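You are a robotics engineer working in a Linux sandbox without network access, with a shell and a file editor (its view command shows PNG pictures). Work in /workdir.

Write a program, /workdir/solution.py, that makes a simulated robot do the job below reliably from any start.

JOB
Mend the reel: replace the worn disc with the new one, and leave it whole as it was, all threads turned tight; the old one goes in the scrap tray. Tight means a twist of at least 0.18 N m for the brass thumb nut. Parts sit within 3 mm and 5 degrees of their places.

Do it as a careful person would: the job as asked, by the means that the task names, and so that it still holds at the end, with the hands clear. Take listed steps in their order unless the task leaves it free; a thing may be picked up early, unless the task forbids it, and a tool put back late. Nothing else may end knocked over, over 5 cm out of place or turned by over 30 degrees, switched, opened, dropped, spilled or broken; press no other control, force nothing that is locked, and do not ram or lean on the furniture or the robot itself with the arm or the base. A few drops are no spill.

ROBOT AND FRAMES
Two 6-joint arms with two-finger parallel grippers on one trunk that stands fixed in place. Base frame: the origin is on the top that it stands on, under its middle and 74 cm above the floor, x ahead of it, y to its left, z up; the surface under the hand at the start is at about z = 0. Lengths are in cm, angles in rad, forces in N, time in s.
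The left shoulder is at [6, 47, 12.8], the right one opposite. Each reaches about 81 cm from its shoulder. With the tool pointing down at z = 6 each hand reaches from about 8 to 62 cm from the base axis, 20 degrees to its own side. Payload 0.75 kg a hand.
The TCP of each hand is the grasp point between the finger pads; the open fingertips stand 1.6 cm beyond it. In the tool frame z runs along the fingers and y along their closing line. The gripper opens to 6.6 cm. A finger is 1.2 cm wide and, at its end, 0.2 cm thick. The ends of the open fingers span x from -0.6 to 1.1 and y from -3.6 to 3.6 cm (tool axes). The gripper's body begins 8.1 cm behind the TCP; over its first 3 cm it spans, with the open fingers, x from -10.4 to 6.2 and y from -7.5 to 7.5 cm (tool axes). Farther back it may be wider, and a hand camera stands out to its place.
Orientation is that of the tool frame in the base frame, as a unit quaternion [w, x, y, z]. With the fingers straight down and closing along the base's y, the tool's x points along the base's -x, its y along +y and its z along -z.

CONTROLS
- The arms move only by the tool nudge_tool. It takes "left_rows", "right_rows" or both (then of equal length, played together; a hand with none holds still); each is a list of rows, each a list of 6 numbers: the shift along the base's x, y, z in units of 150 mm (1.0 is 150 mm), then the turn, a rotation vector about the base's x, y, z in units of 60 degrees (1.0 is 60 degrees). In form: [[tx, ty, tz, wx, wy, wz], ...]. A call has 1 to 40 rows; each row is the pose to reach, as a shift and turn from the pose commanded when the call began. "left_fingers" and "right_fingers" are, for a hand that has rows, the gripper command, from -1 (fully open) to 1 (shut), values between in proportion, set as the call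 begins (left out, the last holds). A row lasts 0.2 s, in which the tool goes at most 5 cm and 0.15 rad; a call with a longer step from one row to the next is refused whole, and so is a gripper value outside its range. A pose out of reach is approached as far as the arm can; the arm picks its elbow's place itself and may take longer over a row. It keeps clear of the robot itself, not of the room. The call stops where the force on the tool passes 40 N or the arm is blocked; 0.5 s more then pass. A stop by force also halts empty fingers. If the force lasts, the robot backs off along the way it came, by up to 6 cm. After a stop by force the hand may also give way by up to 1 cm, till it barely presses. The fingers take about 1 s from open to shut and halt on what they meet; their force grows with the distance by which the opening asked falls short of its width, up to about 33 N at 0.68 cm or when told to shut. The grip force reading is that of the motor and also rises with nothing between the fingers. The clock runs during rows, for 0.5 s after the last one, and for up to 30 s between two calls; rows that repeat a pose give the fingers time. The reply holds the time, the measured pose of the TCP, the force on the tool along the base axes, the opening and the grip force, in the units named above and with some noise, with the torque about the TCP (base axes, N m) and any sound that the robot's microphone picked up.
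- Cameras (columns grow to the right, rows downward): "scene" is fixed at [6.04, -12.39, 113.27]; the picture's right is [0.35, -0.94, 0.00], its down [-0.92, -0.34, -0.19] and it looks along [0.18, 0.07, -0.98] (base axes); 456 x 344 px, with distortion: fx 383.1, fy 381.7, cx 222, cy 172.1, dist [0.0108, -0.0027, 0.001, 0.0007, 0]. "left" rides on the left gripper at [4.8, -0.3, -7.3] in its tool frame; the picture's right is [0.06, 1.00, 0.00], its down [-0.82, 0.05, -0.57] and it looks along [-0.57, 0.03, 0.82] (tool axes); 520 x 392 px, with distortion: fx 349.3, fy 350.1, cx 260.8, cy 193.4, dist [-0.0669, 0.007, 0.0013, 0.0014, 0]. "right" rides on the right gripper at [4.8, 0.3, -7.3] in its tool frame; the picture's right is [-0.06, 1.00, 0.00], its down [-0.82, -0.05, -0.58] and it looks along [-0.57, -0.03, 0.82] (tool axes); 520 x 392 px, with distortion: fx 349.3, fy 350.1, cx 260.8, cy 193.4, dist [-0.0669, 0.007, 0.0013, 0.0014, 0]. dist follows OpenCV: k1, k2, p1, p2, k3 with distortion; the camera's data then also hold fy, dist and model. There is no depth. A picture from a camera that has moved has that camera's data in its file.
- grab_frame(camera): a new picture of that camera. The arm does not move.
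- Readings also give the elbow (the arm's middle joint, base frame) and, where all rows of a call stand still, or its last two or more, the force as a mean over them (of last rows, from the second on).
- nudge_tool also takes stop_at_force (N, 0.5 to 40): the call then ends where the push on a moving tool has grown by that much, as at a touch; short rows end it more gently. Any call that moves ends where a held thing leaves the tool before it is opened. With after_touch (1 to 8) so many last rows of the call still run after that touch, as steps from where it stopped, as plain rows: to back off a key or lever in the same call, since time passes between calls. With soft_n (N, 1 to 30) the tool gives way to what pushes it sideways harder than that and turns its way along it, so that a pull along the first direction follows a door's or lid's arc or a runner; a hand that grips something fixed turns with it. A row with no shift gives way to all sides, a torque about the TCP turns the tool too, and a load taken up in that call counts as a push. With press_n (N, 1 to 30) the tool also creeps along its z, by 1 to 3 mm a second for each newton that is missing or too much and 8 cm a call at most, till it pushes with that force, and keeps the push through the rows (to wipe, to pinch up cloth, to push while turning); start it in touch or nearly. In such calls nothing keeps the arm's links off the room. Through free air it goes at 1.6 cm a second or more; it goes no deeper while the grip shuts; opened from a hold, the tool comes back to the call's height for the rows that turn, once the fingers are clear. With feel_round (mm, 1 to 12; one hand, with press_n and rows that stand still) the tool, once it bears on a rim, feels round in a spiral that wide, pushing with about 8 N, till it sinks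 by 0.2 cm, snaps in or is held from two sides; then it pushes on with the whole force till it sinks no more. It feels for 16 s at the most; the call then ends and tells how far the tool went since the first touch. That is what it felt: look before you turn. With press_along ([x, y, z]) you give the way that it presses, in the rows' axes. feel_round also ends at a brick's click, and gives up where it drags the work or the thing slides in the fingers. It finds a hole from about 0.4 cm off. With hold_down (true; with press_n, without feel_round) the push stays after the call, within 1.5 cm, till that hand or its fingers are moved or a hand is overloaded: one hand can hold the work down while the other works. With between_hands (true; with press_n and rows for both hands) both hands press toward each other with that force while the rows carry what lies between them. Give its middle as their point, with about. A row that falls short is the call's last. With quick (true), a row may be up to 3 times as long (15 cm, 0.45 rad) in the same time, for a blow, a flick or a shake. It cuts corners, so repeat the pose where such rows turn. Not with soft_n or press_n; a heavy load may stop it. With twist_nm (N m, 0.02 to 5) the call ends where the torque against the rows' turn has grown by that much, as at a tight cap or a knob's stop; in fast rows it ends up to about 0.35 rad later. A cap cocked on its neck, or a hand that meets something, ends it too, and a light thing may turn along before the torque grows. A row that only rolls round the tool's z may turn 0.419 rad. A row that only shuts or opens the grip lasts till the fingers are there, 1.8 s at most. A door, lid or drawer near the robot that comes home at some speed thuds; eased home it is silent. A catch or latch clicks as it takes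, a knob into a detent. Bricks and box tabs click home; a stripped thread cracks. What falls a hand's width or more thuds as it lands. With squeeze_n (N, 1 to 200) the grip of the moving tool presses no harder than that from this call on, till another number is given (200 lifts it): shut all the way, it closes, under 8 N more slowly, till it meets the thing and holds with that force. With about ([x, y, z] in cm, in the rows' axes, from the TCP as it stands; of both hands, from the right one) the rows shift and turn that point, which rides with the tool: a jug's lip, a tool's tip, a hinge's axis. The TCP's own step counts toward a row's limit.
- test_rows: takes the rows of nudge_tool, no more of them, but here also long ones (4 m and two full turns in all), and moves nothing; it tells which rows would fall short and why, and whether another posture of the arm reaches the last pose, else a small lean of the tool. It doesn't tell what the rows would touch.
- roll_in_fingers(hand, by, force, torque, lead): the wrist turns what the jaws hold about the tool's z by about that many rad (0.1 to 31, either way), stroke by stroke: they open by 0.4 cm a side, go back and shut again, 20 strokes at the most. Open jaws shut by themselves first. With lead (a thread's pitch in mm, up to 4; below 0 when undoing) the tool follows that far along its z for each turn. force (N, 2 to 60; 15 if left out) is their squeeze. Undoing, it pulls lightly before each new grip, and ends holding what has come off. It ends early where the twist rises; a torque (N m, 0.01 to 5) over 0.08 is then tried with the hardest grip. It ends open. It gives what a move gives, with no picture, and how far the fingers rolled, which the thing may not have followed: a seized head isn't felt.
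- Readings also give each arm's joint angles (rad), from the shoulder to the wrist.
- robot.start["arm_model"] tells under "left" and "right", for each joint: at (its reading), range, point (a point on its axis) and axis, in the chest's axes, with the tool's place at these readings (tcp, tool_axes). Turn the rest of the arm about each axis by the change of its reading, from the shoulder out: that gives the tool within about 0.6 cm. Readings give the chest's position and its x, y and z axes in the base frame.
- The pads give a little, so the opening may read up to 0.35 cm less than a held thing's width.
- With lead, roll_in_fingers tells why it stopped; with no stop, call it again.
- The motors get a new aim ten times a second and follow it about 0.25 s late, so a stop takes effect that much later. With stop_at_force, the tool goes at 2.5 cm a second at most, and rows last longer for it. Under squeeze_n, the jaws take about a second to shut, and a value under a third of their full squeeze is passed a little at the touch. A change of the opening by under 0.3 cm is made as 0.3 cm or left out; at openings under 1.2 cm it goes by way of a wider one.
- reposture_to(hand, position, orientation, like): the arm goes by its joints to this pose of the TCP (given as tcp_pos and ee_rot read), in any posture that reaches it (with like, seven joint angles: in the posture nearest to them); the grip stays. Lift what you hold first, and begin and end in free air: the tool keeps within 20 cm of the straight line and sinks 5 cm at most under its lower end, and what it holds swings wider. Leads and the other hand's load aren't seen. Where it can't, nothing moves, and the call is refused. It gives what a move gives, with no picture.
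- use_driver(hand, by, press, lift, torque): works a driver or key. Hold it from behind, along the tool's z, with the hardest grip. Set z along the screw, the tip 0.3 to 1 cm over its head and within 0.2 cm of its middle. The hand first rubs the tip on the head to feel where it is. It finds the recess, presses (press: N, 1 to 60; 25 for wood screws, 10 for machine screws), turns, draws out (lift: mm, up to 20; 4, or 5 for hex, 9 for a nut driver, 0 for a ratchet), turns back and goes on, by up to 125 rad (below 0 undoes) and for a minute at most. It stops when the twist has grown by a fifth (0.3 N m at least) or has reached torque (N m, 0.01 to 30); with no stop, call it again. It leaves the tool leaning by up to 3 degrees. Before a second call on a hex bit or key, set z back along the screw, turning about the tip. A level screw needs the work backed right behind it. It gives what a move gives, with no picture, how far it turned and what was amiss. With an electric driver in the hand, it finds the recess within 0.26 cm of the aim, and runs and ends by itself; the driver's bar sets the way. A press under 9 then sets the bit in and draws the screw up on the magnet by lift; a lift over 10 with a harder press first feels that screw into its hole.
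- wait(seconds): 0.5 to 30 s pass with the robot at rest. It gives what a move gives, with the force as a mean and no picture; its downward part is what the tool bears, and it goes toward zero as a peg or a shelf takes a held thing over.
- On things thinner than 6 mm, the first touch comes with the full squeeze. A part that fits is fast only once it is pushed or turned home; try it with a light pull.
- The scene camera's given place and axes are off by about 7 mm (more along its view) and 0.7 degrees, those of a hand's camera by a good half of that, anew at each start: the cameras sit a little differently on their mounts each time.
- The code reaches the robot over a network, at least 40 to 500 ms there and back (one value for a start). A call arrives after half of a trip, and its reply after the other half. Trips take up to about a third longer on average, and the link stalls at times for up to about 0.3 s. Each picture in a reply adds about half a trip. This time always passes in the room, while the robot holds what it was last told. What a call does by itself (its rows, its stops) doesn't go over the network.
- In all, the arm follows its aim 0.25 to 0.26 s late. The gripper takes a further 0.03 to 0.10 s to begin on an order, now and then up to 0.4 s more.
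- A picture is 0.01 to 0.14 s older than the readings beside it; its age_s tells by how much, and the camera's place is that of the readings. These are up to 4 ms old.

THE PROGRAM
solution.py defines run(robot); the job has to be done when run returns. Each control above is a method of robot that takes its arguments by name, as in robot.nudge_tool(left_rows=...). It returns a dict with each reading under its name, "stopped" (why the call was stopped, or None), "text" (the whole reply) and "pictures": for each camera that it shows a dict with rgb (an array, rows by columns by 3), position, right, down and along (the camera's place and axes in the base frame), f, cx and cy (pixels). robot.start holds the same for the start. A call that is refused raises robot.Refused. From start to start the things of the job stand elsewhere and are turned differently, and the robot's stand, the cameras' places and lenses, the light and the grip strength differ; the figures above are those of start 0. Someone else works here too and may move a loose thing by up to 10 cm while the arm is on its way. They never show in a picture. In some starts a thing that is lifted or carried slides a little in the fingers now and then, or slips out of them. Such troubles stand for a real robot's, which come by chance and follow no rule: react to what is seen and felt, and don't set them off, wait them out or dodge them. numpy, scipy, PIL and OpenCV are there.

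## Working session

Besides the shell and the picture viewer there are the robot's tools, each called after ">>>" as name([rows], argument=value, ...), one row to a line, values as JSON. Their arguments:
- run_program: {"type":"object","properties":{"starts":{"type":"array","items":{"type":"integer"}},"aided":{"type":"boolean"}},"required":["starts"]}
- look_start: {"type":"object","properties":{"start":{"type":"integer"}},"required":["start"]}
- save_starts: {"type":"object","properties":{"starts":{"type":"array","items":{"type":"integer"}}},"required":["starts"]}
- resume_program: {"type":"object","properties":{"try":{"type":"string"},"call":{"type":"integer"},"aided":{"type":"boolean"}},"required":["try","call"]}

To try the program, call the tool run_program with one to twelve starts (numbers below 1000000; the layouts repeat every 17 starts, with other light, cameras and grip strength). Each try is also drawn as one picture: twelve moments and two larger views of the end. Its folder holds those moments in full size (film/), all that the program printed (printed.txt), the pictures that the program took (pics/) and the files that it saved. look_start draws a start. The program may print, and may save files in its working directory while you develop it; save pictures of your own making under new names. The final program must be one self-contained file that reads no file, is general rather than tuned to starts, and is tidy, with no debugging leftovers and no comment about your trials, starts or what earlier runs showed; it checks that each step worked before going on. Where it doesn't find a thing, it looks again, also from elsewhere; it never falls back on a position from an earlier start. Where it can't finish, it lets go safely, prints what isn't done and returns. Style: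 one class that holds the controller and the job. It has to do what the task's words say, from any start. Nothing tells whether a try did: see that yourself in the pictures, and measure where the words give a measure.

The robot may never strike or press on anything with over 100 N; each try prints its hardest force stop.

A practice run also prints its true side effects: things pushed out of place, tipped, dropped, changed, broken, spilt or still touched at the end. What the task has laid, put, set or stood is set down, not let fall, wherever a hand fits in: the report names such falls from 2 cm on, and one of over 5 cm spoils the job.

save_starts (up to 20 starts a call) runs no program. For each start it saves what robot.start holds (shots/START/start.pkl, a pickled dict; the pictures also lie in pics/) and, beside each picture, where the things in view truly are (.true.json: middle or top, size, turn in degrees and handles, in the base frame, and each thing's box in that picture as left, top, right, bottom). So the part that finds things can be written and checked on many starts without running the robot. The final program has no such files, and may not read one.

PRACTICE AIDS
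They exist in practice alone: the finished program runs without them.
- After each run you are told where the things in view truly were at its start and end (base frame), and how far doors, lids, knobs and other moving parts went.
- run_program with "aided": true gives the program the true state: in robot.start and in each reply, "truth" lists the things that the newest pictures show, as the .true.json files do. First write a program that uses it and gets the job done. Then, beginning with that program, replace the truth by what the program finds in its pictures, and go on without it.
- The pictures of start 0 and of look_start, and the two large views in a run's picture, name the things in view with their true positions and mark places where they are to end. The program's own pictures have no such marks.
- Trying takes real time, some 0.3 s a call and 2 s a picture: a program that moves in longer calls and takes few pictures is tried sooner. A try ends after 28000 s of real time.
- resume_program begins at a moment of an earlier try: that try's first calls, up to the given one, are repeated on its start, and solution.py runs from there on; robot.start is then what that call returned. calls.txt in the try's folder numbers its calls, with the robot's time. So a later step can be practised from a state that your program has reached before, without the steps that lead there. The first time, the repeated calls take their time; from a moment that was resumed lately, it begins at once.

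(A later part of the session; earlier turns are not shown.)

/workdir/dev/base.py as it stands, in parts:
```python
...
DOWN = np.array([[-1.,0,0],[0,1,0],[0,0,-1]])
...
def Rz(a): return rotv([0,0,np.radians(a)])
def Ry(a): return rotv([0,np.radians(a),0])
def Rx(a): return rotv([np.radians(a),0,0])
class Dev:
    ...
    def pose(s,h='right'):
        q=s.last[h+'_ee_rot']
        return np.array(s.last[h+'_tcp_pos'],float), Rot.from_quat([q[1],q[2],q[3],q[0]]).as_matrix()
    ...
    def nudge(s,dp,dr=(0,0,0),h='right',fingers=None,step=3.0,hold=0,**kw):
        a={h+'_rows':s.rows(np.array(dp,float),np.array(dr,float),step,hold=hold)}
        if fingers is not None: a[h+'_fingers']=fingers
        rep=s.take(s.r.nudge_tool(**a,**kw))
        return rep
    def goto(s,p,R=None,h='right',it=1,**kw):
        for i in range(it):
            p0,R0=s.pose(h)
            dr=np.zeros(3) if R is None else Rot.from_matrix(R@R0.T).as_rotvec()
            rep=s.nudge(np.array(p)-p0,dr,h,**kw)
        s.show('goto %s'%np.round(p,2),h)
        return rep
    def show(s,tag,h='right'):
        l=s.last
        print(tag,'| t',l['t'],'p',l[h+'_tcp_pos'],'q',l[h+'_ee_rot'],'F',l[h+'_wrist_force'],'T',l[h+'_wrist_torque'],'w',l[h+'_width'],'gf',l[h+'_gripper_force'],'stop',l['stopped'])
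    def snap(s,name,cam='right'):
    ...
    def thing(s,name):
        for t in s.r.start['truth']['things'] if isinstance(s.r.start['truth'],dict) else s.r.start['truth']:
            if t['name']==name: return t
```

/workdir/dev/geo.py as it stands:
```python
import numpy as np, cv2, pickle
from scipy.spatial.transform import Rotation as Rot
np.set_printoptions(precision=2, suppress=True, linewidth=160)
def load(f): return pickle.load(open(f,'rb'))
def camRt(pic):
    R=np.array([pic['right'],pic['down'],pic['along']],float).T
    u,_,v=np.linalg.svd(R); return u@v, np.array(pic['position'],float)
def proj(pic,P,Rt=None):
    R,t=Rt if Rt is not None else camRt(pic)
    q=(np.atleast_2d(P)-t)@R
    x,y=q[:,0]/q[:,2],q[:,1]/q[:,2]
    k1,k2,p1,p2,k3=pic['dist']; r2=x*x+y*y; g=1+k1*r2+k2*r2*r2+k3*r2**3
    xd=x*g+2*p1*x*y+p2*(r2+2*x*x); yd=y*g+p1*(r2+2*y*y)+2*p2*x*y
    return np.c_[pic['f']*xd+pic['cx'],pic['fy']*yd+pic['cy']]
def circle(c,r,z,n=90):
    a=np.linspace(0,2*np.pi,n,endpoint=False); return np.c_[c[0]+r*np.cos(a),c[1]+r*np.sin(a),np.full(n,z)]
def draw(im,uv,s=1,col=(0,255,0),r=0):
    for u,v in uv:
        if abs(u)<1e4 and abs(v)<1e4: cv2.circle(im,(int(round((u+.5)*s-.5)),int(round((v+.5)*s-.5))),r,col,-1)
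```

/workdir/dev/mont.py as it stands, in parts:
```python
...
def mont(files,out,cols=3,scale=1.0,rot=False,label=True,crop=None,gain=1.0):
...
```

View /workdir/viz/a.png

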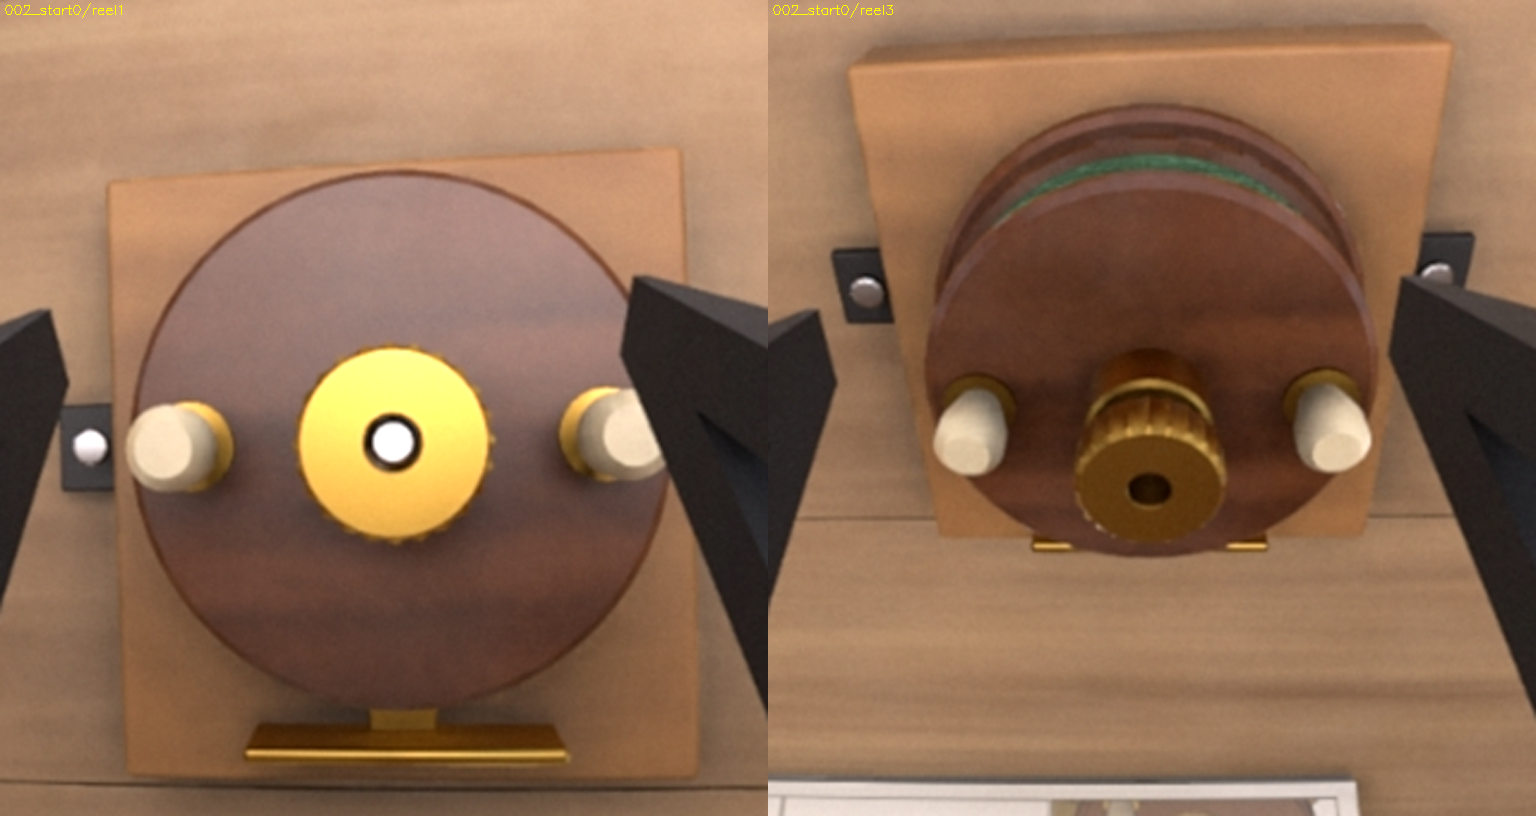

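View /workdir/viz/b.png

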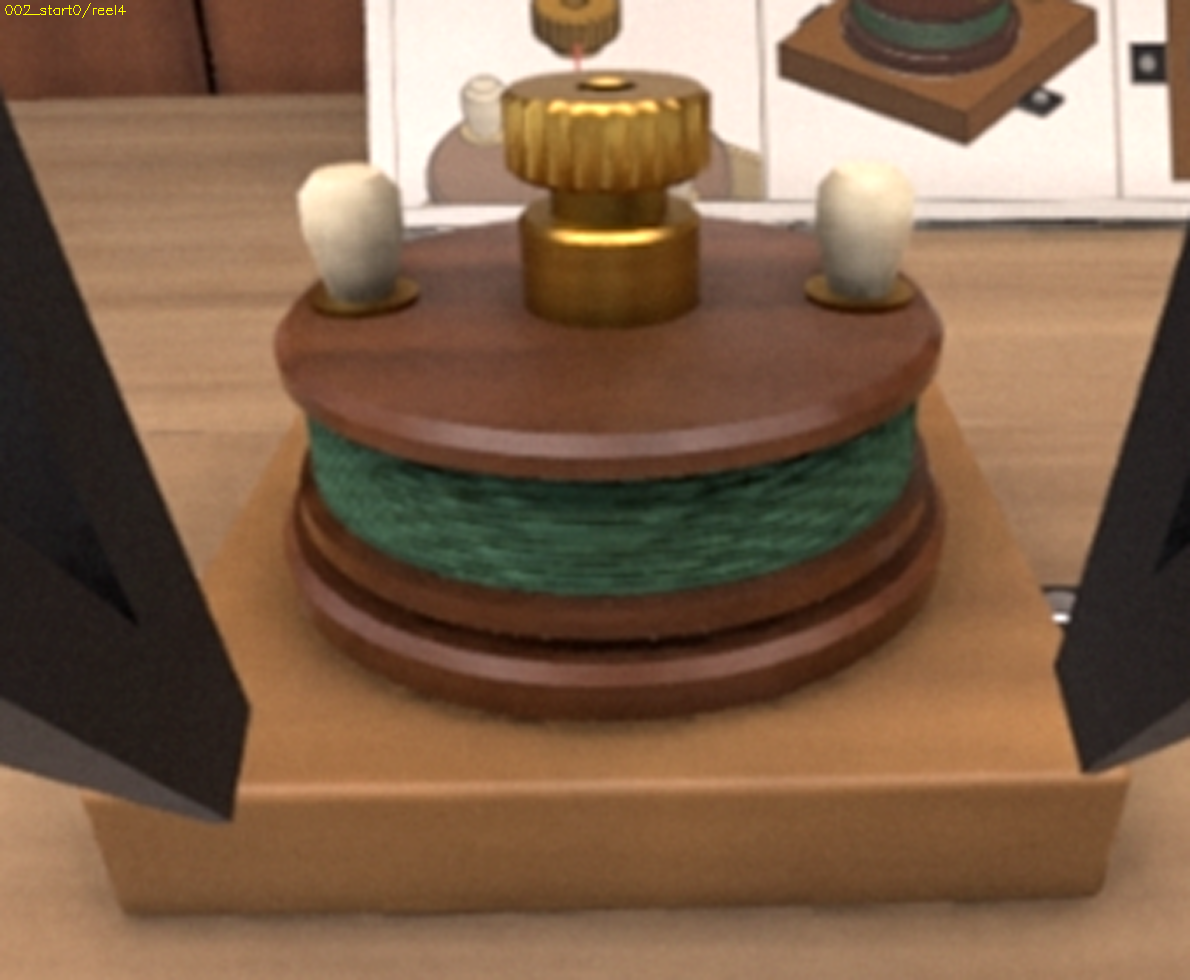

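```bash
cd /workdir; python3 - <<'EOF'
import sys; sys.path.insert(0,'dev')
from geo import *
from scipy.optimize import least_squares
P={n:load(f'runs/002_start0/{n}.pkl')['pic'] for n in ['reel1','reel3','reel4']}
a=lambda X,Y:(130+(X+.5)/2.4-.5,10+(Y+.5)/2.4-.5)
b=lambda X,Y:a(X-768,Y)
c=lambda X,Y:(120+(1190-X-.5)/3.5-.5,80+(980-Y-.5)/3.5-.5)
obs={'reel1':dict(c00=a(109,183),c01=a(681,148),c11=a(698,773),c10=a(127,774),s0=a(90,446),k0=a(159,447),k1=a(637,435),n=a(393,442),f0=a(246,755),f1=a(569,758)),
'reel3':dict(c00=b(850,69),c01=b(1451,43),c11=b(1364,536),c10=b(938,538),b00=b(873,47),b01=b(1426,24),s0=b(866,291),s1=b(1437,274),k0=b(970,455),k1=b(1337,452),n=b(1150,489),f0=b(1032,546),f1=b(1267,546)),
'reel4':dict(c01=c(82,797),c00=c(1131,772),b01=c(124,913),b00=c(1104,893),n=c(605,82),k1=c(347,170),k0=c(866,167))}
def model(g):
    x0,x1,w,h,sy,sz,kr,fx,fy,fz=g
    return dict(c00=(x0,-w,h),c01=(x0,w,h),c10=(x1,-w,h),c11=(x1,w,h),b00=(x0,-w,0),b01=(x0,w,0),s0=(0,-sy,sz),s1=(0,sy,sz),k0=(0,-kr,8.6),k1=(0,kr,8.6),n=(0,0,9.8),f0=(fx,-fy,fz),f1=(fx,fy,fz))
def res(x):
    m=model(x[:10]); r=[]
    for i,(n,o) in enumerate(obs.items()):
        R,t=camRt(P[n]); e=x[10+6*i:16+6*i]
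        Rt=(Rot.from_rotvec(e[:3]).as_matrix()@R,t+e[3:]-[28,-17,0])
        for k,uv in o.items(): r+=list(proj(P[n],np.array(m[k],float),Rt)[0]-uv)
    return np.array(r)
x=least_squares(res,np.r_[-7,8,7,2.2,8,.4,3.8,7,3.5,4.5,np.zeros(18)])
print(x.x[:10],np.std(x.fun))
for i in range(3): print(np.degrees(x.x[10+6*i:13+6*i]),x.x[13+6*i:16+6*i])
EOF
```

```text
[-6.63  8.18  6.94  2.19  8.33  0.26  3.89  7.07  3.58  3.85] 0.4871731416582405
[-3.45 -0.79  1.51] [-0.23 -0.32 -0.59]
[-2.87 -1.13  0.78] [ 0.34 -0.53 -0.57]
[-1.93 -3.48  0.67] [ 0.28 -0.46 -0.89]
```

```bash
cd /workdir; python3 - <<'EOF'
import sys; sys.path.insert(0,'dev')
from geo import *; from mont import mont
ims=[]
for s in range(12):
    d=load(f'shots/{s}/start.pkl'); p=d['pictures']['right']; im=p['rgb'][:,:,::-1].copy()
    q=d['right_ee_rot']; R=Rot.from_quat([*q[1:],q[0]]).as_matrix(); t=np.array(d['right_tcp_pos'])
    Rc,tc=camRt(p)
    print(s,R.T@(tc-t),(R.T@Rc).T.round(3).tolist(),p['f'],p['cx'],p['cy'],p['dist'], d['right_width'])
    pts=np.array([[x,y,1.6] for x in(-.6,.6) for y in(-3.3,3.3)])@R.T+t
    draw(im,proj(p,pts),r=1)
    ims.append(im)
mont(ims,'viz/a.png',cols=4,scale=0.75,gain=1.3)
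EOF
```

```text
0 [ 4.72  0.38 -7.3 ] [[-0.059, 0.998, 0.001], [-0.817, -0.048, -0.575], [-0.574, -0.035, 0.818]] 349.3 260.8 193.4 [-0.07  0.01  0.    0.    0.  ] 6.6
1 [ 4.79  0.18 -7.33] [[-0.059, 0.998, -0.001], [-0.816, -0.049, -0.576], [-0.575, -0.034, 0.818]] 349.3 260.8 193.4 [-0.07  0.01  0.    0.    0.  ] 6.61
2 [ 4.67  0.35 -7.31] [[-0.062, 0.998, 0.001], [-0.817, -0.05, -0.575], [-0.574, -0.036, 0.818]] 349.3 260.8 193.4 [-0.07  0.01  0.    0.    0.  ] 6.6
3 [ 4.79  0.17 -7.32] [[-0.06, 0.998, 0.0], [-0.816, -0.049, -0.576], [-0.575, -0.035, 0.818]] 349.3 260.8 193.4 [-0.07  0.01  0.    0.    0.  ] 6.6
4 [ 4.7   0.38 -7.32] [[-0.059, 0.998, -0.001], [-0.819, -0.049, -0.572], [-0.571, -0.033, 0.82]] 349.3 260.8 193.4 [-0.07  0.01  0.    0.    0.  ] 6.6
5 [ 4.74  0.21 -7.31] [[-0.06, 0.998, 0.004], [-0.817, -0.047, -0.575], [-0.574, -0.038, 0.818]] 349.3 260.8 193.4 [-0.07  0.01  0.    0.    0.  ] 6.59
6 [ 4.65  0.32 -7.27] [[-0.061, 0.998, -0.002], [-0.817, -0.05, -0.575], [-0.574, -0.034, 0.818]] 349.3 260.8 193.4 [-0.07  0.01  0.    0.    0.  ] 6.59
7 [ 4.71  0.38 -7.31] [[-0.06, 0.998, 0.001], [-0.817, -0.049, -0.575], [-0.574, -0.035, 0.818]] 349.3 260.8 193.4 [-0.07  0.01  0.    0.    0.  ] 6.61
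8 [ 4.78  0.37 -7.33] [[-0.06, 0.998, -0.002], [-0.817, -0.05, -0.575], [-0.574, -0.033, 0.818]] 349.3 260.8 193.4 [-0.07  0.01  0.    0.    0.  ] 6.6
9 [ 4.72  0.2  -7.32] [[-0.059, 0.998, -0.001], [-0.817, -0.048, -0.575], [-0.574, -0.033, 0.818]] 349.3 260.8 193.4 [-0.07  0.01  0.    0.    0.  ] 6.59
10 [ 4.83  0.2  -7.31] [[-0.061, 0.998, 0.003], [-0.817, -0.049, -0.574], [-0.573, -0.037, 0.819]] 349.3 260.8 193.4 [-0.07  0.01  0.    0.    0.  ] 6.61
11 [ 4.74  0.39 -7.33] [[-0.061, 0.998, -0.0], [-0.816, -0.05, -0.576], [-0.574, -0.035, 0.818]] 349.3 260.8 193.4 [-0.07  0.01  0.    0.    0.  ] 6.59
```

View /workdir/viz/a.png

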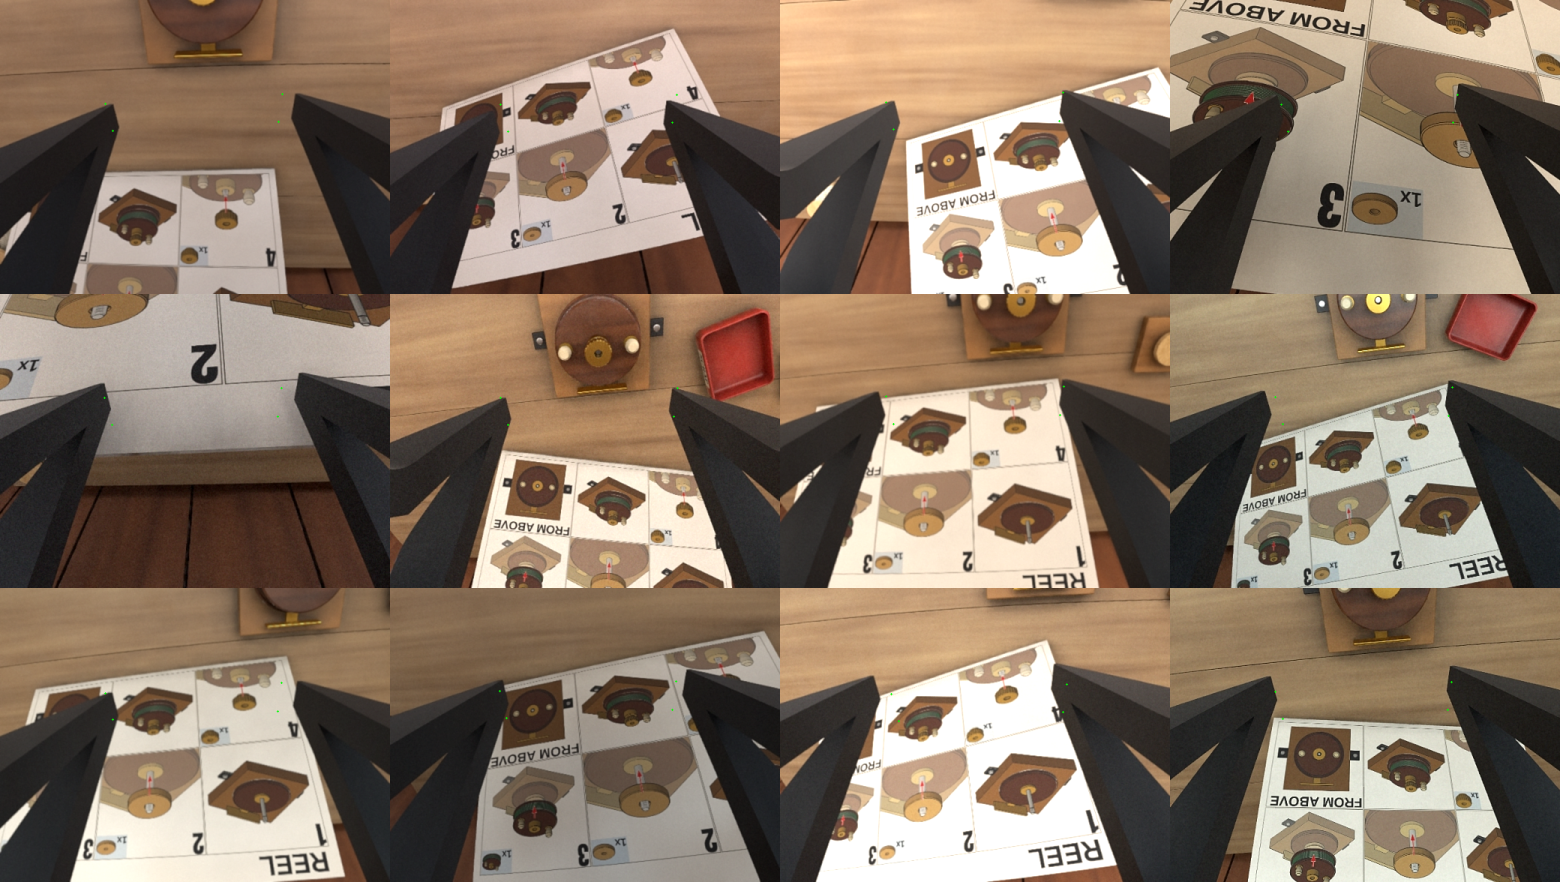

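```bash
cd /workdir; cat > dev/e2.py <<'EOF'
def run(robot):
    d=Dev(robot)
    c=np.array(d.thing('walnut spool')['centre']); c[2]=0
    p,_=d.pose()
    d.goto([p[0],p[1],max(p[2],30)],DOWN)
    d.goto([22,-8,30],DOWN)
    d.goto([22,-8,18],DOWN)
    for i,f in enumerate([-1,-0.4,0.2,0.9]):
        d.nudge([0,0,0],fingers=f,hold=6); d.show('f'); d.snap(f'fing{i}')
    d.nudge([0,0,0],fingers=-1,hold=5)
    n=[0]
    def at(off,R=DOWN,it=2,snap=True):
        d.goto(c+off,R,it=it)
        if snap: d.snap('cal%02d'%n[0]); n[0]+=1
    at([-4,0,22]); at([-4,0,16]); at([-8,0,16]); at([-4,0,16]); at([1,0,16],snap=False); at([-4,0,16]); at([-4,5,16]); at([-4,0,16]); at([-4,-5,16]); at([-4,0,16])
    at([-4,0,13]);at([-4,0,16])
    at([0,0,16],Ry(25)@DOWN); at([-4,0,16])
    for yaw in (40,80,0,-40,-80,0):
        at(Rz(yaw)@[-4,0,16],Rz(yaw)@DOWN)
    at([-4,2,16],Rx(-12)@DOWN);at([-4,0,16]);at([-4,-2,16],Rx(12)@DOWN);at([-4,0,16])
EOF
cat dev/base.py dev/e2.py > solution.py
```

```text
(no output)
```

>>> run_program(starts=[0,1,2,9], aided=true)

```text
start 0: the program ran to its end; ended at 79 s after 83 calls; force stops 0; side effects: none; picture: runs/003_start0/film.png
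truly, at the start (base frame, cm): new disc middle [19.9, 4.8, 2.7], turned -99.0 degrees; walnut spool middle [28.0, -17.0, 6.1], turned -90.0 degrees; brass thumb nut middle [28.0, -17.0, 8.9], turned -90.0 degrees; scrap top [19.7, 27.4, 0.4], turned -63.0 degrees; spares block middle [19.9, 4.8, 1.6], turned -99.0 degrees; scrap tray middle [19.7, 27.4, 1.4], turned -63.0 degrees; reel leaflet middle [63.9, -28.1, 13.3], turned -88.0 degrees
truly, at the end (base frame, cm): new disc middle [19.9, 4.8, 2.7], turned -99.0 degrees; walnut spool middle [28.0, -17.0, 6.1], turned -90.0 degrees; brass thumb nut middle [28.0, -17.0, 8.9], turned -90.0 degrees; scrap top [19.7, 27.4, 0.4], turned -63.0 degrees; spares block middle [19.9, 4.8, 1.6], turned -99.0 degrees; scrap tray middle [19.7, 27.4, 1.4], turned -63.0 degrees; reel leaflet middle [63.9, -28.1, 13.3], turned -88.0 degrees
.0] F [3.3, 6.6, -0.4] T [-0.03, 0.1, -0.1] w 6.6 gf 0.1 stop None
goto [ 24. -22.  16.] | t 37.6 p [24.12, -22.18, 16.19] q [0.002, -0.002, 1.0, 0.003] F [2.1, 1.7, 1.0] T [-0.04, 0.06, 0.02] w 6.6 gf 0.2 stop None
goto [ 24. -17.  16.] | t 39.8 p [24.05, -16.92, 16.04] q [-0.002, 0.0, 1.0, -0.002] F [-2.6, -4.8, -2.7] T [0.03, 0.03, 0.05] w 6.6 gf 0.1 stop None
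goto [ 24. -17.  13.] | t 42.0 p [23.98, -16.84, 13.01] q [0.004, 0.002, 1.0, 0.0] F [0.0, 0.7, 1.9] T [0.05, -0.01, 0.0] w 6.6 gf 0.0 stop None
goto [ 24. -17.  16.] | t 44.0 p [23.81, -16.9, 16.0] q [-0.003, -0.002, 1.0, -0.003] F [-0.8, 1.2, -2.9] T [-0.06, 0.07, -0.05] w 6.6 gf 0.0 stop None
goto [ 28. -17.  16.] | t 46.6 p [28.15, -17.08, 16.03] q [-0.221, 0.002, 0.975, 0.001] F [-3.7, -3.6, -1.1] T [-0.04, -0.15, -0.06] w 6.6 gf 0.0 stop None
goto [ 24. -17.  16.] | t 49.3 p [23.92, -17.12, 15.96] q [0.0, -0.001, 1.0, 0.0] F [3.5, 4.4, 1.4] T [-0.03, 0.06, 0.08] w 6.6 gf 0.1 stop None
goto [ 24.94 -19.57  16.  ] | t 52.4 p [24.78, -19.77, 16.14] q [-0.002, -0.344, 0.939, 0.001] F [-2.1, -1.3, 0.3] T [0.03, 0.04, -0.04] w 6.6 gf 0.1 stop None
goto [ 27.31 -20.94  16.  ] | t 55.4 p [27.45, -20.92, 15.96] q [0.0, -0.646, 0.763, 0.001] F [-0.6, -1.4, -0.3] T [-0.01, 0.06, 0.07] w 6.6 gf 0.1 stop None
goto [ 24. -17.  16.] | t 59.7 p [24.04, -16.59, 15.98] q [0.003, 0.003, 1.0, -0.001] F [1.8, 2.6, 1.0] T [-0.07, -0.01, -0.01] w 6.6 gf 0.1 stop None
goto [ 24.94 -14.43  16.  ] | t 62.7 p [24.87, -14.47, 16.01] q [0.001, 0.341, 0.94, -0.002] F [-3.1, -4.5, -2.1] T [0.04, -0.06, 0.06] w 6.6 gf 0.0 stop None
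goto [ 27.31 -13.06  16.  ] | t 65.9 p [27.36, -12.86, 15.98] q [0.002, 0.645, 0.764, 0.001] F [-1.6, 0.2, -0.2] T [-0.09, 0.01, -0.01] w 6.6 gf 0.1 stop None
goto [ 24. -17.  16.] | t 70.2 p [23.8, -17.0, 16.04] q [-0.002, -0.005, 1.0, 0.002] F [3.1, 4.3, 0.7] T [-0.04, 0.04, -0.01] w 6.6 gf 0.1 stop None
goto [ 24. -15.  16.] | t 72.4 p [24.07, -15.05, 16.07] q [0.002, 0.0, 0.994, -0.106] F [-2.3, -6.1, -1.3] T [0.1, 0.05, 0.08] w 6.6 gf 0.2 stop None
goto [ 24. -17.  16.] | t 74.6 p [23.86, -17.04, 15.97] q [0.0, -0.002, 1.0, 0.001] F [2.9, 4.2, -0.1] T [-0.03, -0.02, -0.09] w 6.6 gf 0.1 stop None
goto [ 24. -19.  16.] | t 76.8 p [23.92, -19.03, 16.01] q [0.0, 0.001, 0.994, 0.11] F [2.8, 4.1, 1.2] T [-0.09, 0.01, -0.06] w 6.6 gf 0.1 stop None
goto [ 24. -17.  16.] | t 79.1 p [24.1, -17.09, 15.94] q [-0.001, -0.002, 1.0, -0.001] F [-2.9, -3.5, -1.8] T [0.04, 0.01, 0.05] w 6.6 gf 0.0 stop None

start 1: the program ran to its end; ended at 87 s after 83 calls; force stops 0; side effects: none; picture: runs/003_start1/film.png
truly, at the start (base frame, cm): new disc middle [10.8, 6.0, 2.7], turned -91.0 degrees; walnut spool middle [8.0, -22.0, 6.1], turned -90.0 degrees; brass thumb nut middle [8.0, -22.0, 8.9], turned -90.0 degrees; scrap top [3.6, 24.2, 0.4], turned -121.0 degrees; reel leaflet middle [41.8, -36.3, 13.3], turned -74.0 degrees; spool of line middle [51.5, 45.0, 3.0], turned 0.0 degrees; reel grease can middle [53.5, 55.0, 2.5], turned -14.0 degrees
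truly, at the end (base frame, cm): new disc middle [10.8, 6.0, 2.7], turned -91.0 degrees; walnut spool middle [8.0, -22.0, 6.1], turned -90.0 degrees; brass thumb nut middle [8.0, -22.0, 8.9], turned -90.0 degrees; scrap top [3.6, 24.2, 0.4], turned -121.0 degrees; spares block middle [10.8, 6.0, 1.6], turned -91.0 degrees; spool of line middle [51.5, 45.0, 3.0], turned 0.0 degrees; reel grease can middle [53.5, 55.0, 2.5], turned -14.0 degrees; reel leaflet middle [41.8, -36.3, 13.3], turned -74.0 degrees
 5.4, 0.6] T [0.02, 0.04, 0.06] w 6.61 gf 0.0 stop None
goto [  4. -27.  16.] | t 41.5 p [3.89, -27.1, 15.93] q [0.0, 0.0, 1.0, -0.002] F [0.0, 2.9, 1.9] T [-0.03, 0.01, -0.06] w 6.61 gf 0.1 stop None
goto [  4. -22.  16.] | t 44.1 p [4.02, -21.86, 16.04] q [0.001, -0.002, 1.0, 0.003] F [-0.6, -4.3, -1.7] T [0.05, 0.05, -0.08] w 6.61 gf 0.1 stop None
goto [  4. -22.  13.] | t 46.8 p [4.21, -21.98, 12.98] q [-0.001, 0.002, 1.0, -0.001] F [0.7, 0.2, 1.5] T [0.05, 0.03, 0.07] w 6.61 gf 0.0 stop None
goto [  4. -22.  16.] | t 49.2 p [3.98, -21.97, 16.01] q [0.001, -0.001, 1.0, -0.003] F [-0.7, -0.1, -2.7] T [0.05, -0.02, -0.03] w 6.61 gf 0.1 stop None
goto [  8. -22.  16.] | t 52.2 p [7.93, -22.04, 16.04] q [-0.219, 0.001, 0.976, -0.001] F [-1.5, -3.1, -1.4] T [0.08, -0.02, -0.03] w 6.61 gf 0.0 stop None
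goto [  4. -22.  16.] | t 55.1 p [4.06, -21.87, 16.04] q [0.002, 0.0, 1.0, 0.0] F [0.0, 4.7, 2.2] T [-0.01, 0.0, 0.07] w 6.61 gf 0.1 stop None
goto [  4.94 -24.57  16.  ] | t 58.3 p [4.91, -24.6, 16.0] q [-0.002, -0.344, 0.939, 0.0] F [-0.3, 3.3, 0.9] T [-0.06, -0.03, -0.06] w 6.61 gf 0.1 stop None
goto [  7.31 -25.94  16.  ] | t 61.5 p [7.38, -26.05, 16.03] q [-0.001, -0.642, 0.767, 0.003] F [0.9, 3.6, 1.0] T [-0.06, 0.02, -0.06] w 6.61 gf 0.1 stop None
goto [  4. -22.  16.] | t 66.0 p [3.99, -21.97, 15.83] q [0.004, 0.002, 1.0, -0.002] F [1.1, -1.7, -2.6] T [-0.09, -0.06, 0.06] w 6.61 gf 0.2 stop None
goto [  4.94 -19.43  16.  ] | t 69.2 p [5.02, -19.35, 16.07] q [0.002, 0.347, 0.938, 0.003] F [-1.6, -3.9, -1.8] T [-0.04, -0.06, -0.06] w 6.61 gf 0.1 stop None
goto [  7.31 -18.06  16.  ] | t 72.5 p [7.33, -17.98, 15.93] q [0.004, 0.644, 0.765, 0.0] F [-0.3, -2.1, -2.5] T [0.0, -0.04, 0.04] w 6.61 gf 0.1 stop None
goto [  4. -22.  16.] | t 77.0 p [3.99, -22.21, 16.01] q [-0.004, -0.002, 1.0, -0.001] F [-0.4, 4.1, 0.5] T [-0.08, 0.06, -0.06] w 6.61 gf 0.1 stop None
goto [  4. -20.  16.] | t 79.5 p [4.03, -20.02, 16.01] q [-0.001, -0.001, 0.994, -0.106] F [0.0, -4.9, -1.1] T [0.05, -0.07, -0.02] w 6.61 gf 0.1 stop None
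goto [  4. -22.  16.] | t 81.9 p [3.94, -21.96, 15.98] q [-0.001, -0.001, 1.0, 0.001] F [0.3, 4.7, 1.4] T [-0.11, 0.03, 0.04] w 6.61 gf 0.0 stop None
goto [  4. -24.  16.] | t 84.3 p [3.99, -24.03, 15.97] q [0.002, 0.001, 0.994, 0.107] F [0.7, 2.2, 1.2] T [-0.02, -0.03, 0.01] w 6.61 gf 0.1 stop None
goto [  4. -22.  16.] | t 86.8 p [3.98, -21.94, 16.04] q [0.0, -0.003, 1.0, -0.002] F [-0.7, -4.4, -2.6] T [0.06, 0.05, 0.07] w 6.61 gf 0.0 stop None

start 2: the program ran to its end; ended at 90 s after 83 calls; force stops 0; side effects: none; picture: runs/003_start2/film.png
truly, at the start (base frame, cm): new disc middle [26.7, -1.9, 2.7], turned -108.0 degrees; walnut spool middle [23.0, -32.0, 6.1], turned -90.0 degrees; brass thumb nut middle [23.0, -32.0, 8.9], turned -90.0 degrees; scrap top [17.7, 14.1, 0.4], turned -113.0 degrees; reel leaflet middle [57.4, -36.4, 13.3], turned -71.0 degrees; reel grease can middle [68.5, 45.0, 2.5], turned -14.0 degrees; spool of line middle [66.5, 35.0, 3.0], turned 0.0 degrees
truly, at the end (base frame, cm): walnut spool middle [23.0, -32.0, 6.1], turned -90.0 degrees; brass thumb nut middle [23.0, -32.0, 8.9], turned -90.0 degrees; scrap top [17.7, 14.1, 0.4], turned -113.0 degrees; spares block middle [26.7, -1.9, 1.6], turned -108.0 degrees; reel leaflet middle [57.4, -36.4, 13.3], turned -71.0 degrees; reel grease can middle [68.5, 45.0, 2.5], turned -14.0 degrees; spool of line middle [66.5, 35.0, 3.0], turned 0.0 degrees
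, 4.0, 1.4] T [0.07, -0.03, -0.1] w 6.58 gf 0.1 stop None
goto [ 19. -37.  16.] | t 43.7 p [18.95, -37.16, 16.15] q [-0.001, -0.001, 1.0, 0.0] F [3.5, 0.9, 1.2] T [0.0, 0.09, 0.04] w 6.58 gf 0.0 stop None
goto [ 19. -32.  16.] | t 46.2 p [19.11, -31.91, 16.03] q [0.003, -0.001, 1.0, 0.0] F [-1.0, -2.9, -1.4] T [0.03, 0.06, 0.02] w 6.58 gf 0.0 stop None
goto [ 19. -32.  13.] | t 48.7 p [19.03, -31.94, 12.95] q [0.0, -0.001, 1.0, 0.002] F [-0.5, 1.4, 1.5] T [-0.05, 0.02, -0.01] w 6.58 gf 0.0 stop None
goto [ 19. -32.  16.] | t 51.2 p [19.04, -32.07, 16.05] q [0.002, 0.0, 1.0, 0.001] F [0.6, -0.3, -3.0] T [0.06, -0.03, -0.02] w 6.58 gf 0.0 stop None
goto [ 23. -32.  16.] | t 54.2 p [23.03, -31.92, 16.32] q [-0.217, 0.002, 0.976, 0.004] F [-1.0, 1.4, 2.1] T [-0.09, 0.05, -0.05] w 6.58 gf 0.1 stop None
goto [ 19. -32.  16.] | t 57.1 p [19.01, -31.95, 15.98] q [0.002, 0.001, 1.0, 0.0] F [2.9, 2.1, 0.9] T [0.08, -0.03, 0.08] w 6.58 gf 0.2 stop None
goto [ 19.94 -34.57  16.  ] | t 60.5 p [19.8, -34.67, 15.92] q [-0.002, -0.345, 0.938, 0.004] F [-0.3, 0.5, -1.4] T [0.04, -0.04, -0.09] w 6.58 gf 0.1 stop None
goto [ 22.31 -35.94  16.  ] | t 63.8 p [22.35, -35.85, 15.93] q [-0.001, -0.642, 0.767, 0.002] F [-2.7, 0.2, -2.1] T [-0.01, 0.09, -0.12] w 6.58 gf 0.0 stop None
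goto [ 19. -32.  16.] | t 68.3 p [19.2, -31.78, 16.1] q [0.003, 0.001, 1.0, -0.003] F [2.9, 1.8, 0.8] T [-0.07, 0.01, 0.07] w 6.58 gf 0.0 stop None
goto [ 19.94 -29.43  16.  ] | t 71.6 p [20.0, -29.33, 16.08] q [0.002, 0.343, 0.939, -0.001] F [-1.4, -2.5, -2.1] T [0.02, -0.09, 0.07] w 6.58 gf 0.0 stop None
goto [ 22.31 -28.06  16.  ] | t 75.0 p [22.39, -28.05, 16.01] q [0.0, 0.649, 0.761, 0.0] F [-1.7, -1.7, -1.3] T [-0.09, 0.03, -0.02] w 6.58 gf 0.0 stop None
goto [ 19. -32.  16.] | t 79.5 p [19.01, -32.09, 16.03] q [-0.004, -0.002, 1.0, 0.0] F [3.5, 2.3, 1.2] T [-0.02, 0.05, -0.03] w 6.58 gf 0.0 stop None
goto [ 19. -30.  16.] | t 82.0 p [18.95, -29.96, 16.07] q [0.0, -0.003, 0.994, -0.108] F [-2.5, -3.1, -1.9] T [0.02, -0.04, 0.0] w 6.58 gf 0.1 stop None
goto [ 19. -32.  16.] | t 84.7 p [19.05, -32.04, 16.0] q [-0.001, 0.001, 1.0, 0.0] F [2.2, 2.8, 1.1] T [-0.04, -0.04, -0.06] w 6.58 gf 0.0 stop None
goto [ 19. -34.  16.] | t 87.2 p [19.08, -34.0, 16.03] q [-0.001, 0.0, 0.994, 0.107] F [1.6, 2.5, 2.2] T [-0.07, 0.04, -0.06] w 6.58 gf 0.1 stop None
goto [ 19. -32.  16.] | t 89.7 p [18.98, -31.96, 15.92] q [0.002, -0.003, 1.0, -0.003] F [-1.3, -2.5, -2.7] T [0.05, -0.05, 0.03] w 6.58 gf 0.1 stop None

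start 9: the program ran to its end; ended at 104 s after 83 calls; force stops 0; side effects: none; picture: runs/003_start9/film.png
truly, at the start (base frame, cm): new disc middle [10.8, 1.8, 2.7], turned -78.0 degrees; walnut spool middle [13.0, -27.0, 6.1], turned -90.0 degrees; brass thumb nut middle [13.0, -27.0, 8.9], turned -90.0 degrees; scrap top [23.4, 16.7, 0.4], turned -126.0 degrees; reel leaflet middle [46.5, -38.5, 13.3], turned -80.0 degrees; spool of line middle [56.5, 40.0, 3.0], turned 0.0 degrees; reel grease can middle [58.5, 50.0, 2.5], turned -14.0 degrees; scrap tray middle [23.4, 16.7, 1.4], turned -126.0 degrees
truly, at the end (base frame, cm): new disc middle [10.8, 1.8, 2.7], turned -78.0 degrees; walnut spool middle [13.0, -27.0, 6.1], turned -90.0 degrees; brass thumb nut middle [13.0, -27.0, 8.9], turned -90.0 degrees; scrap top [23.4, 16.7, 0.4], turned -126.0 degrees; spares block middle [10.8, 1.8, 1.6], turned -78.0 degrees; reel leaflet middle [46.5, -38.5, 13.3], turned -80.0 degrees; spool of line middle [56.5, 40.0, 3.0], turned 0.0 degrees; reel grease can middle [58.5, 50.0, 2.5], turned -14.0 degrees; scrap tray middle [23.4, 16.7, 1.4], turned -126.0 degrees
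1.0, 3.5, 0.8] T [0.07, -0.06, -0.01] w 6.59 gf 0.0 stop None
goto [  9. -32.  16.] | t 49.0 p [9.17, -32.07, 16.05] q [0.001, 0.0, 1.0, -0.001] F [0.4, 2.5, 1.5] T [0.04, -0.07, 0.0] w 6.59 gf 0.1 stop None
goto [  9. -27.  16.] | t 52.1 p [8.83, -26.82, 15.99] q [-0.003, 0.0, 1.0, 0.0] F [-2.0, -2.2, -1.8] T [-0.08, 0.03, 0.0] w 6.59 gf 0.1 stop None
goto [  9. -27.  13.] | t 55.3 p [9.13, -26.89, 13.04] q [0.002, 0.001, 1.0, 0.002] F [0.5, -0.6, 2.1] T [-0.06, 0.05, 0.06] w 6.59 gf 0.0 stop None
goto [  9. -27.  16.] | t 58.1 p [8.98, -27.16, 15.97] q [0.0, -0.003, 1.0, -0.003] F [-0.6, 0.1, -2.7] T [0.05, -0.03, -0.05] w 6.59 gf 0.0 stop None
goto [ 13. -27.  16.] | t 61.6 p [12.89, -26.93, 16.12] q [-0.22, 0.002, 0.976, 0.0] F [-2.5, -3.1, -0.7] T [0.03, -0.01, -0.05] w 6.59 gf 0.2 stop None
goto [  9. -27.  16.] | t 65.0 p [9.02, -27.01, 15.99] q [0.003, 0.001, 1.0, -0.001] F [2.3, 2.4, 2.0] T [-0.13, 0.05, 0.05] w 6.59 gf 0.1 stop None
goto [  9.94 -29.57  16.  ] | t 68.9 p [9.91, -29.6, 15.96] q [-0.001, -0.341, 0.94, 0.002] F [-1.2, 3.7, 0.8] T [0.07, -0.08, -0.04] w 6.59 gf 0.1 stop None
goto [ 12.31 -30.94  16.  ] | t 72.8 p [12.36, -31.09, 16.07] q [-0.001, -0.645, 0.764, 0.001] F [1.4, 0.8, 2.0] T [-0.06, 0.03, 0.02] w 6.59 gf 0.0 stop None
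goto [  9. -27.  16.] | t 77.9 p [8.98, -26.98, 15.74] q [0.001, 0.001, 1.0, -0.004] F [1.3, -0.4, -2.1] T [-0.09, 0.06, 0.03] w 6.59 gf 0.0 stop None
goto [  9.94 -24.43  16.  ] | t 81.8 p [9.94, -24.36, 16.12] q [0.0, 0.345, 0.939, 0.002] F [-1.2, -3.2, -0.9] T [-0.06, -0.06, -0.07] w 6.59 gf 0.0 stop None
goto [ 12.31 -23.06  16.  ] | t 85.7 p [12.39, -23.05, 15.94] q [0.003, 0.642, 0.767, -0.001] F [-1.2, -2.9, -2.4] T [-0.06, 0.0, 0.08] w 6.59 gf 0.0 stop None
goto [  9. -27.  16.] | t 90.8 p [8.93, -26.93, 16.18] q [-0.002, -0.003, 1.0, 0.002] F [0.9, 2.7, 3.1] T [-0.07, 0.01, 0.07] w 6.59 gf 0.0 stop None
goto [  9. -25.  16.] | t 93.8 p [8.98, -25.0, 15.91] q [0.001, -0.001, 0.994, -0.109] F [-0.8, -4.5, -2.3] T [0.04, -0.05, 0.0] w 6.59 gf 0.0 stop None
goto [  9. -27.  16.] | t 97.1 p [8.93, -26.99, 15.93] q [0.0, -0.003, 1.0, 0.004] F [-0.6, 4.3, 1.0] T [0.05, -0.07, -0.02] w 6.59 gf 0.0 stop None
goto [  9. -29.  16.] | t 100.3 p [9.05, -29.02, 16.09] q [0.0, -0.001, 0.994, 0.107] F [-0.1, 2.4, 2.2] T [0.02, -0.03, -0.07] w 6.59 gf 0.1 stop None
goto [  9. -27.  16.] | t 103.3 p [9.01, -26.94, 15.99] q [0.001, 0.002, 1.0, -0.004] F [-0.6, -3.9, -2.3] T [0.1, 0.04, -0.06] w 6.59 gf 0.1 stop None
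```

```bash
cd /workdir; python3 dev/mont.py runs/003_start2/fing?.png -c 2 -s 1.4 -g 1.0 -o viz/a.png
```

```text
(no output)
```

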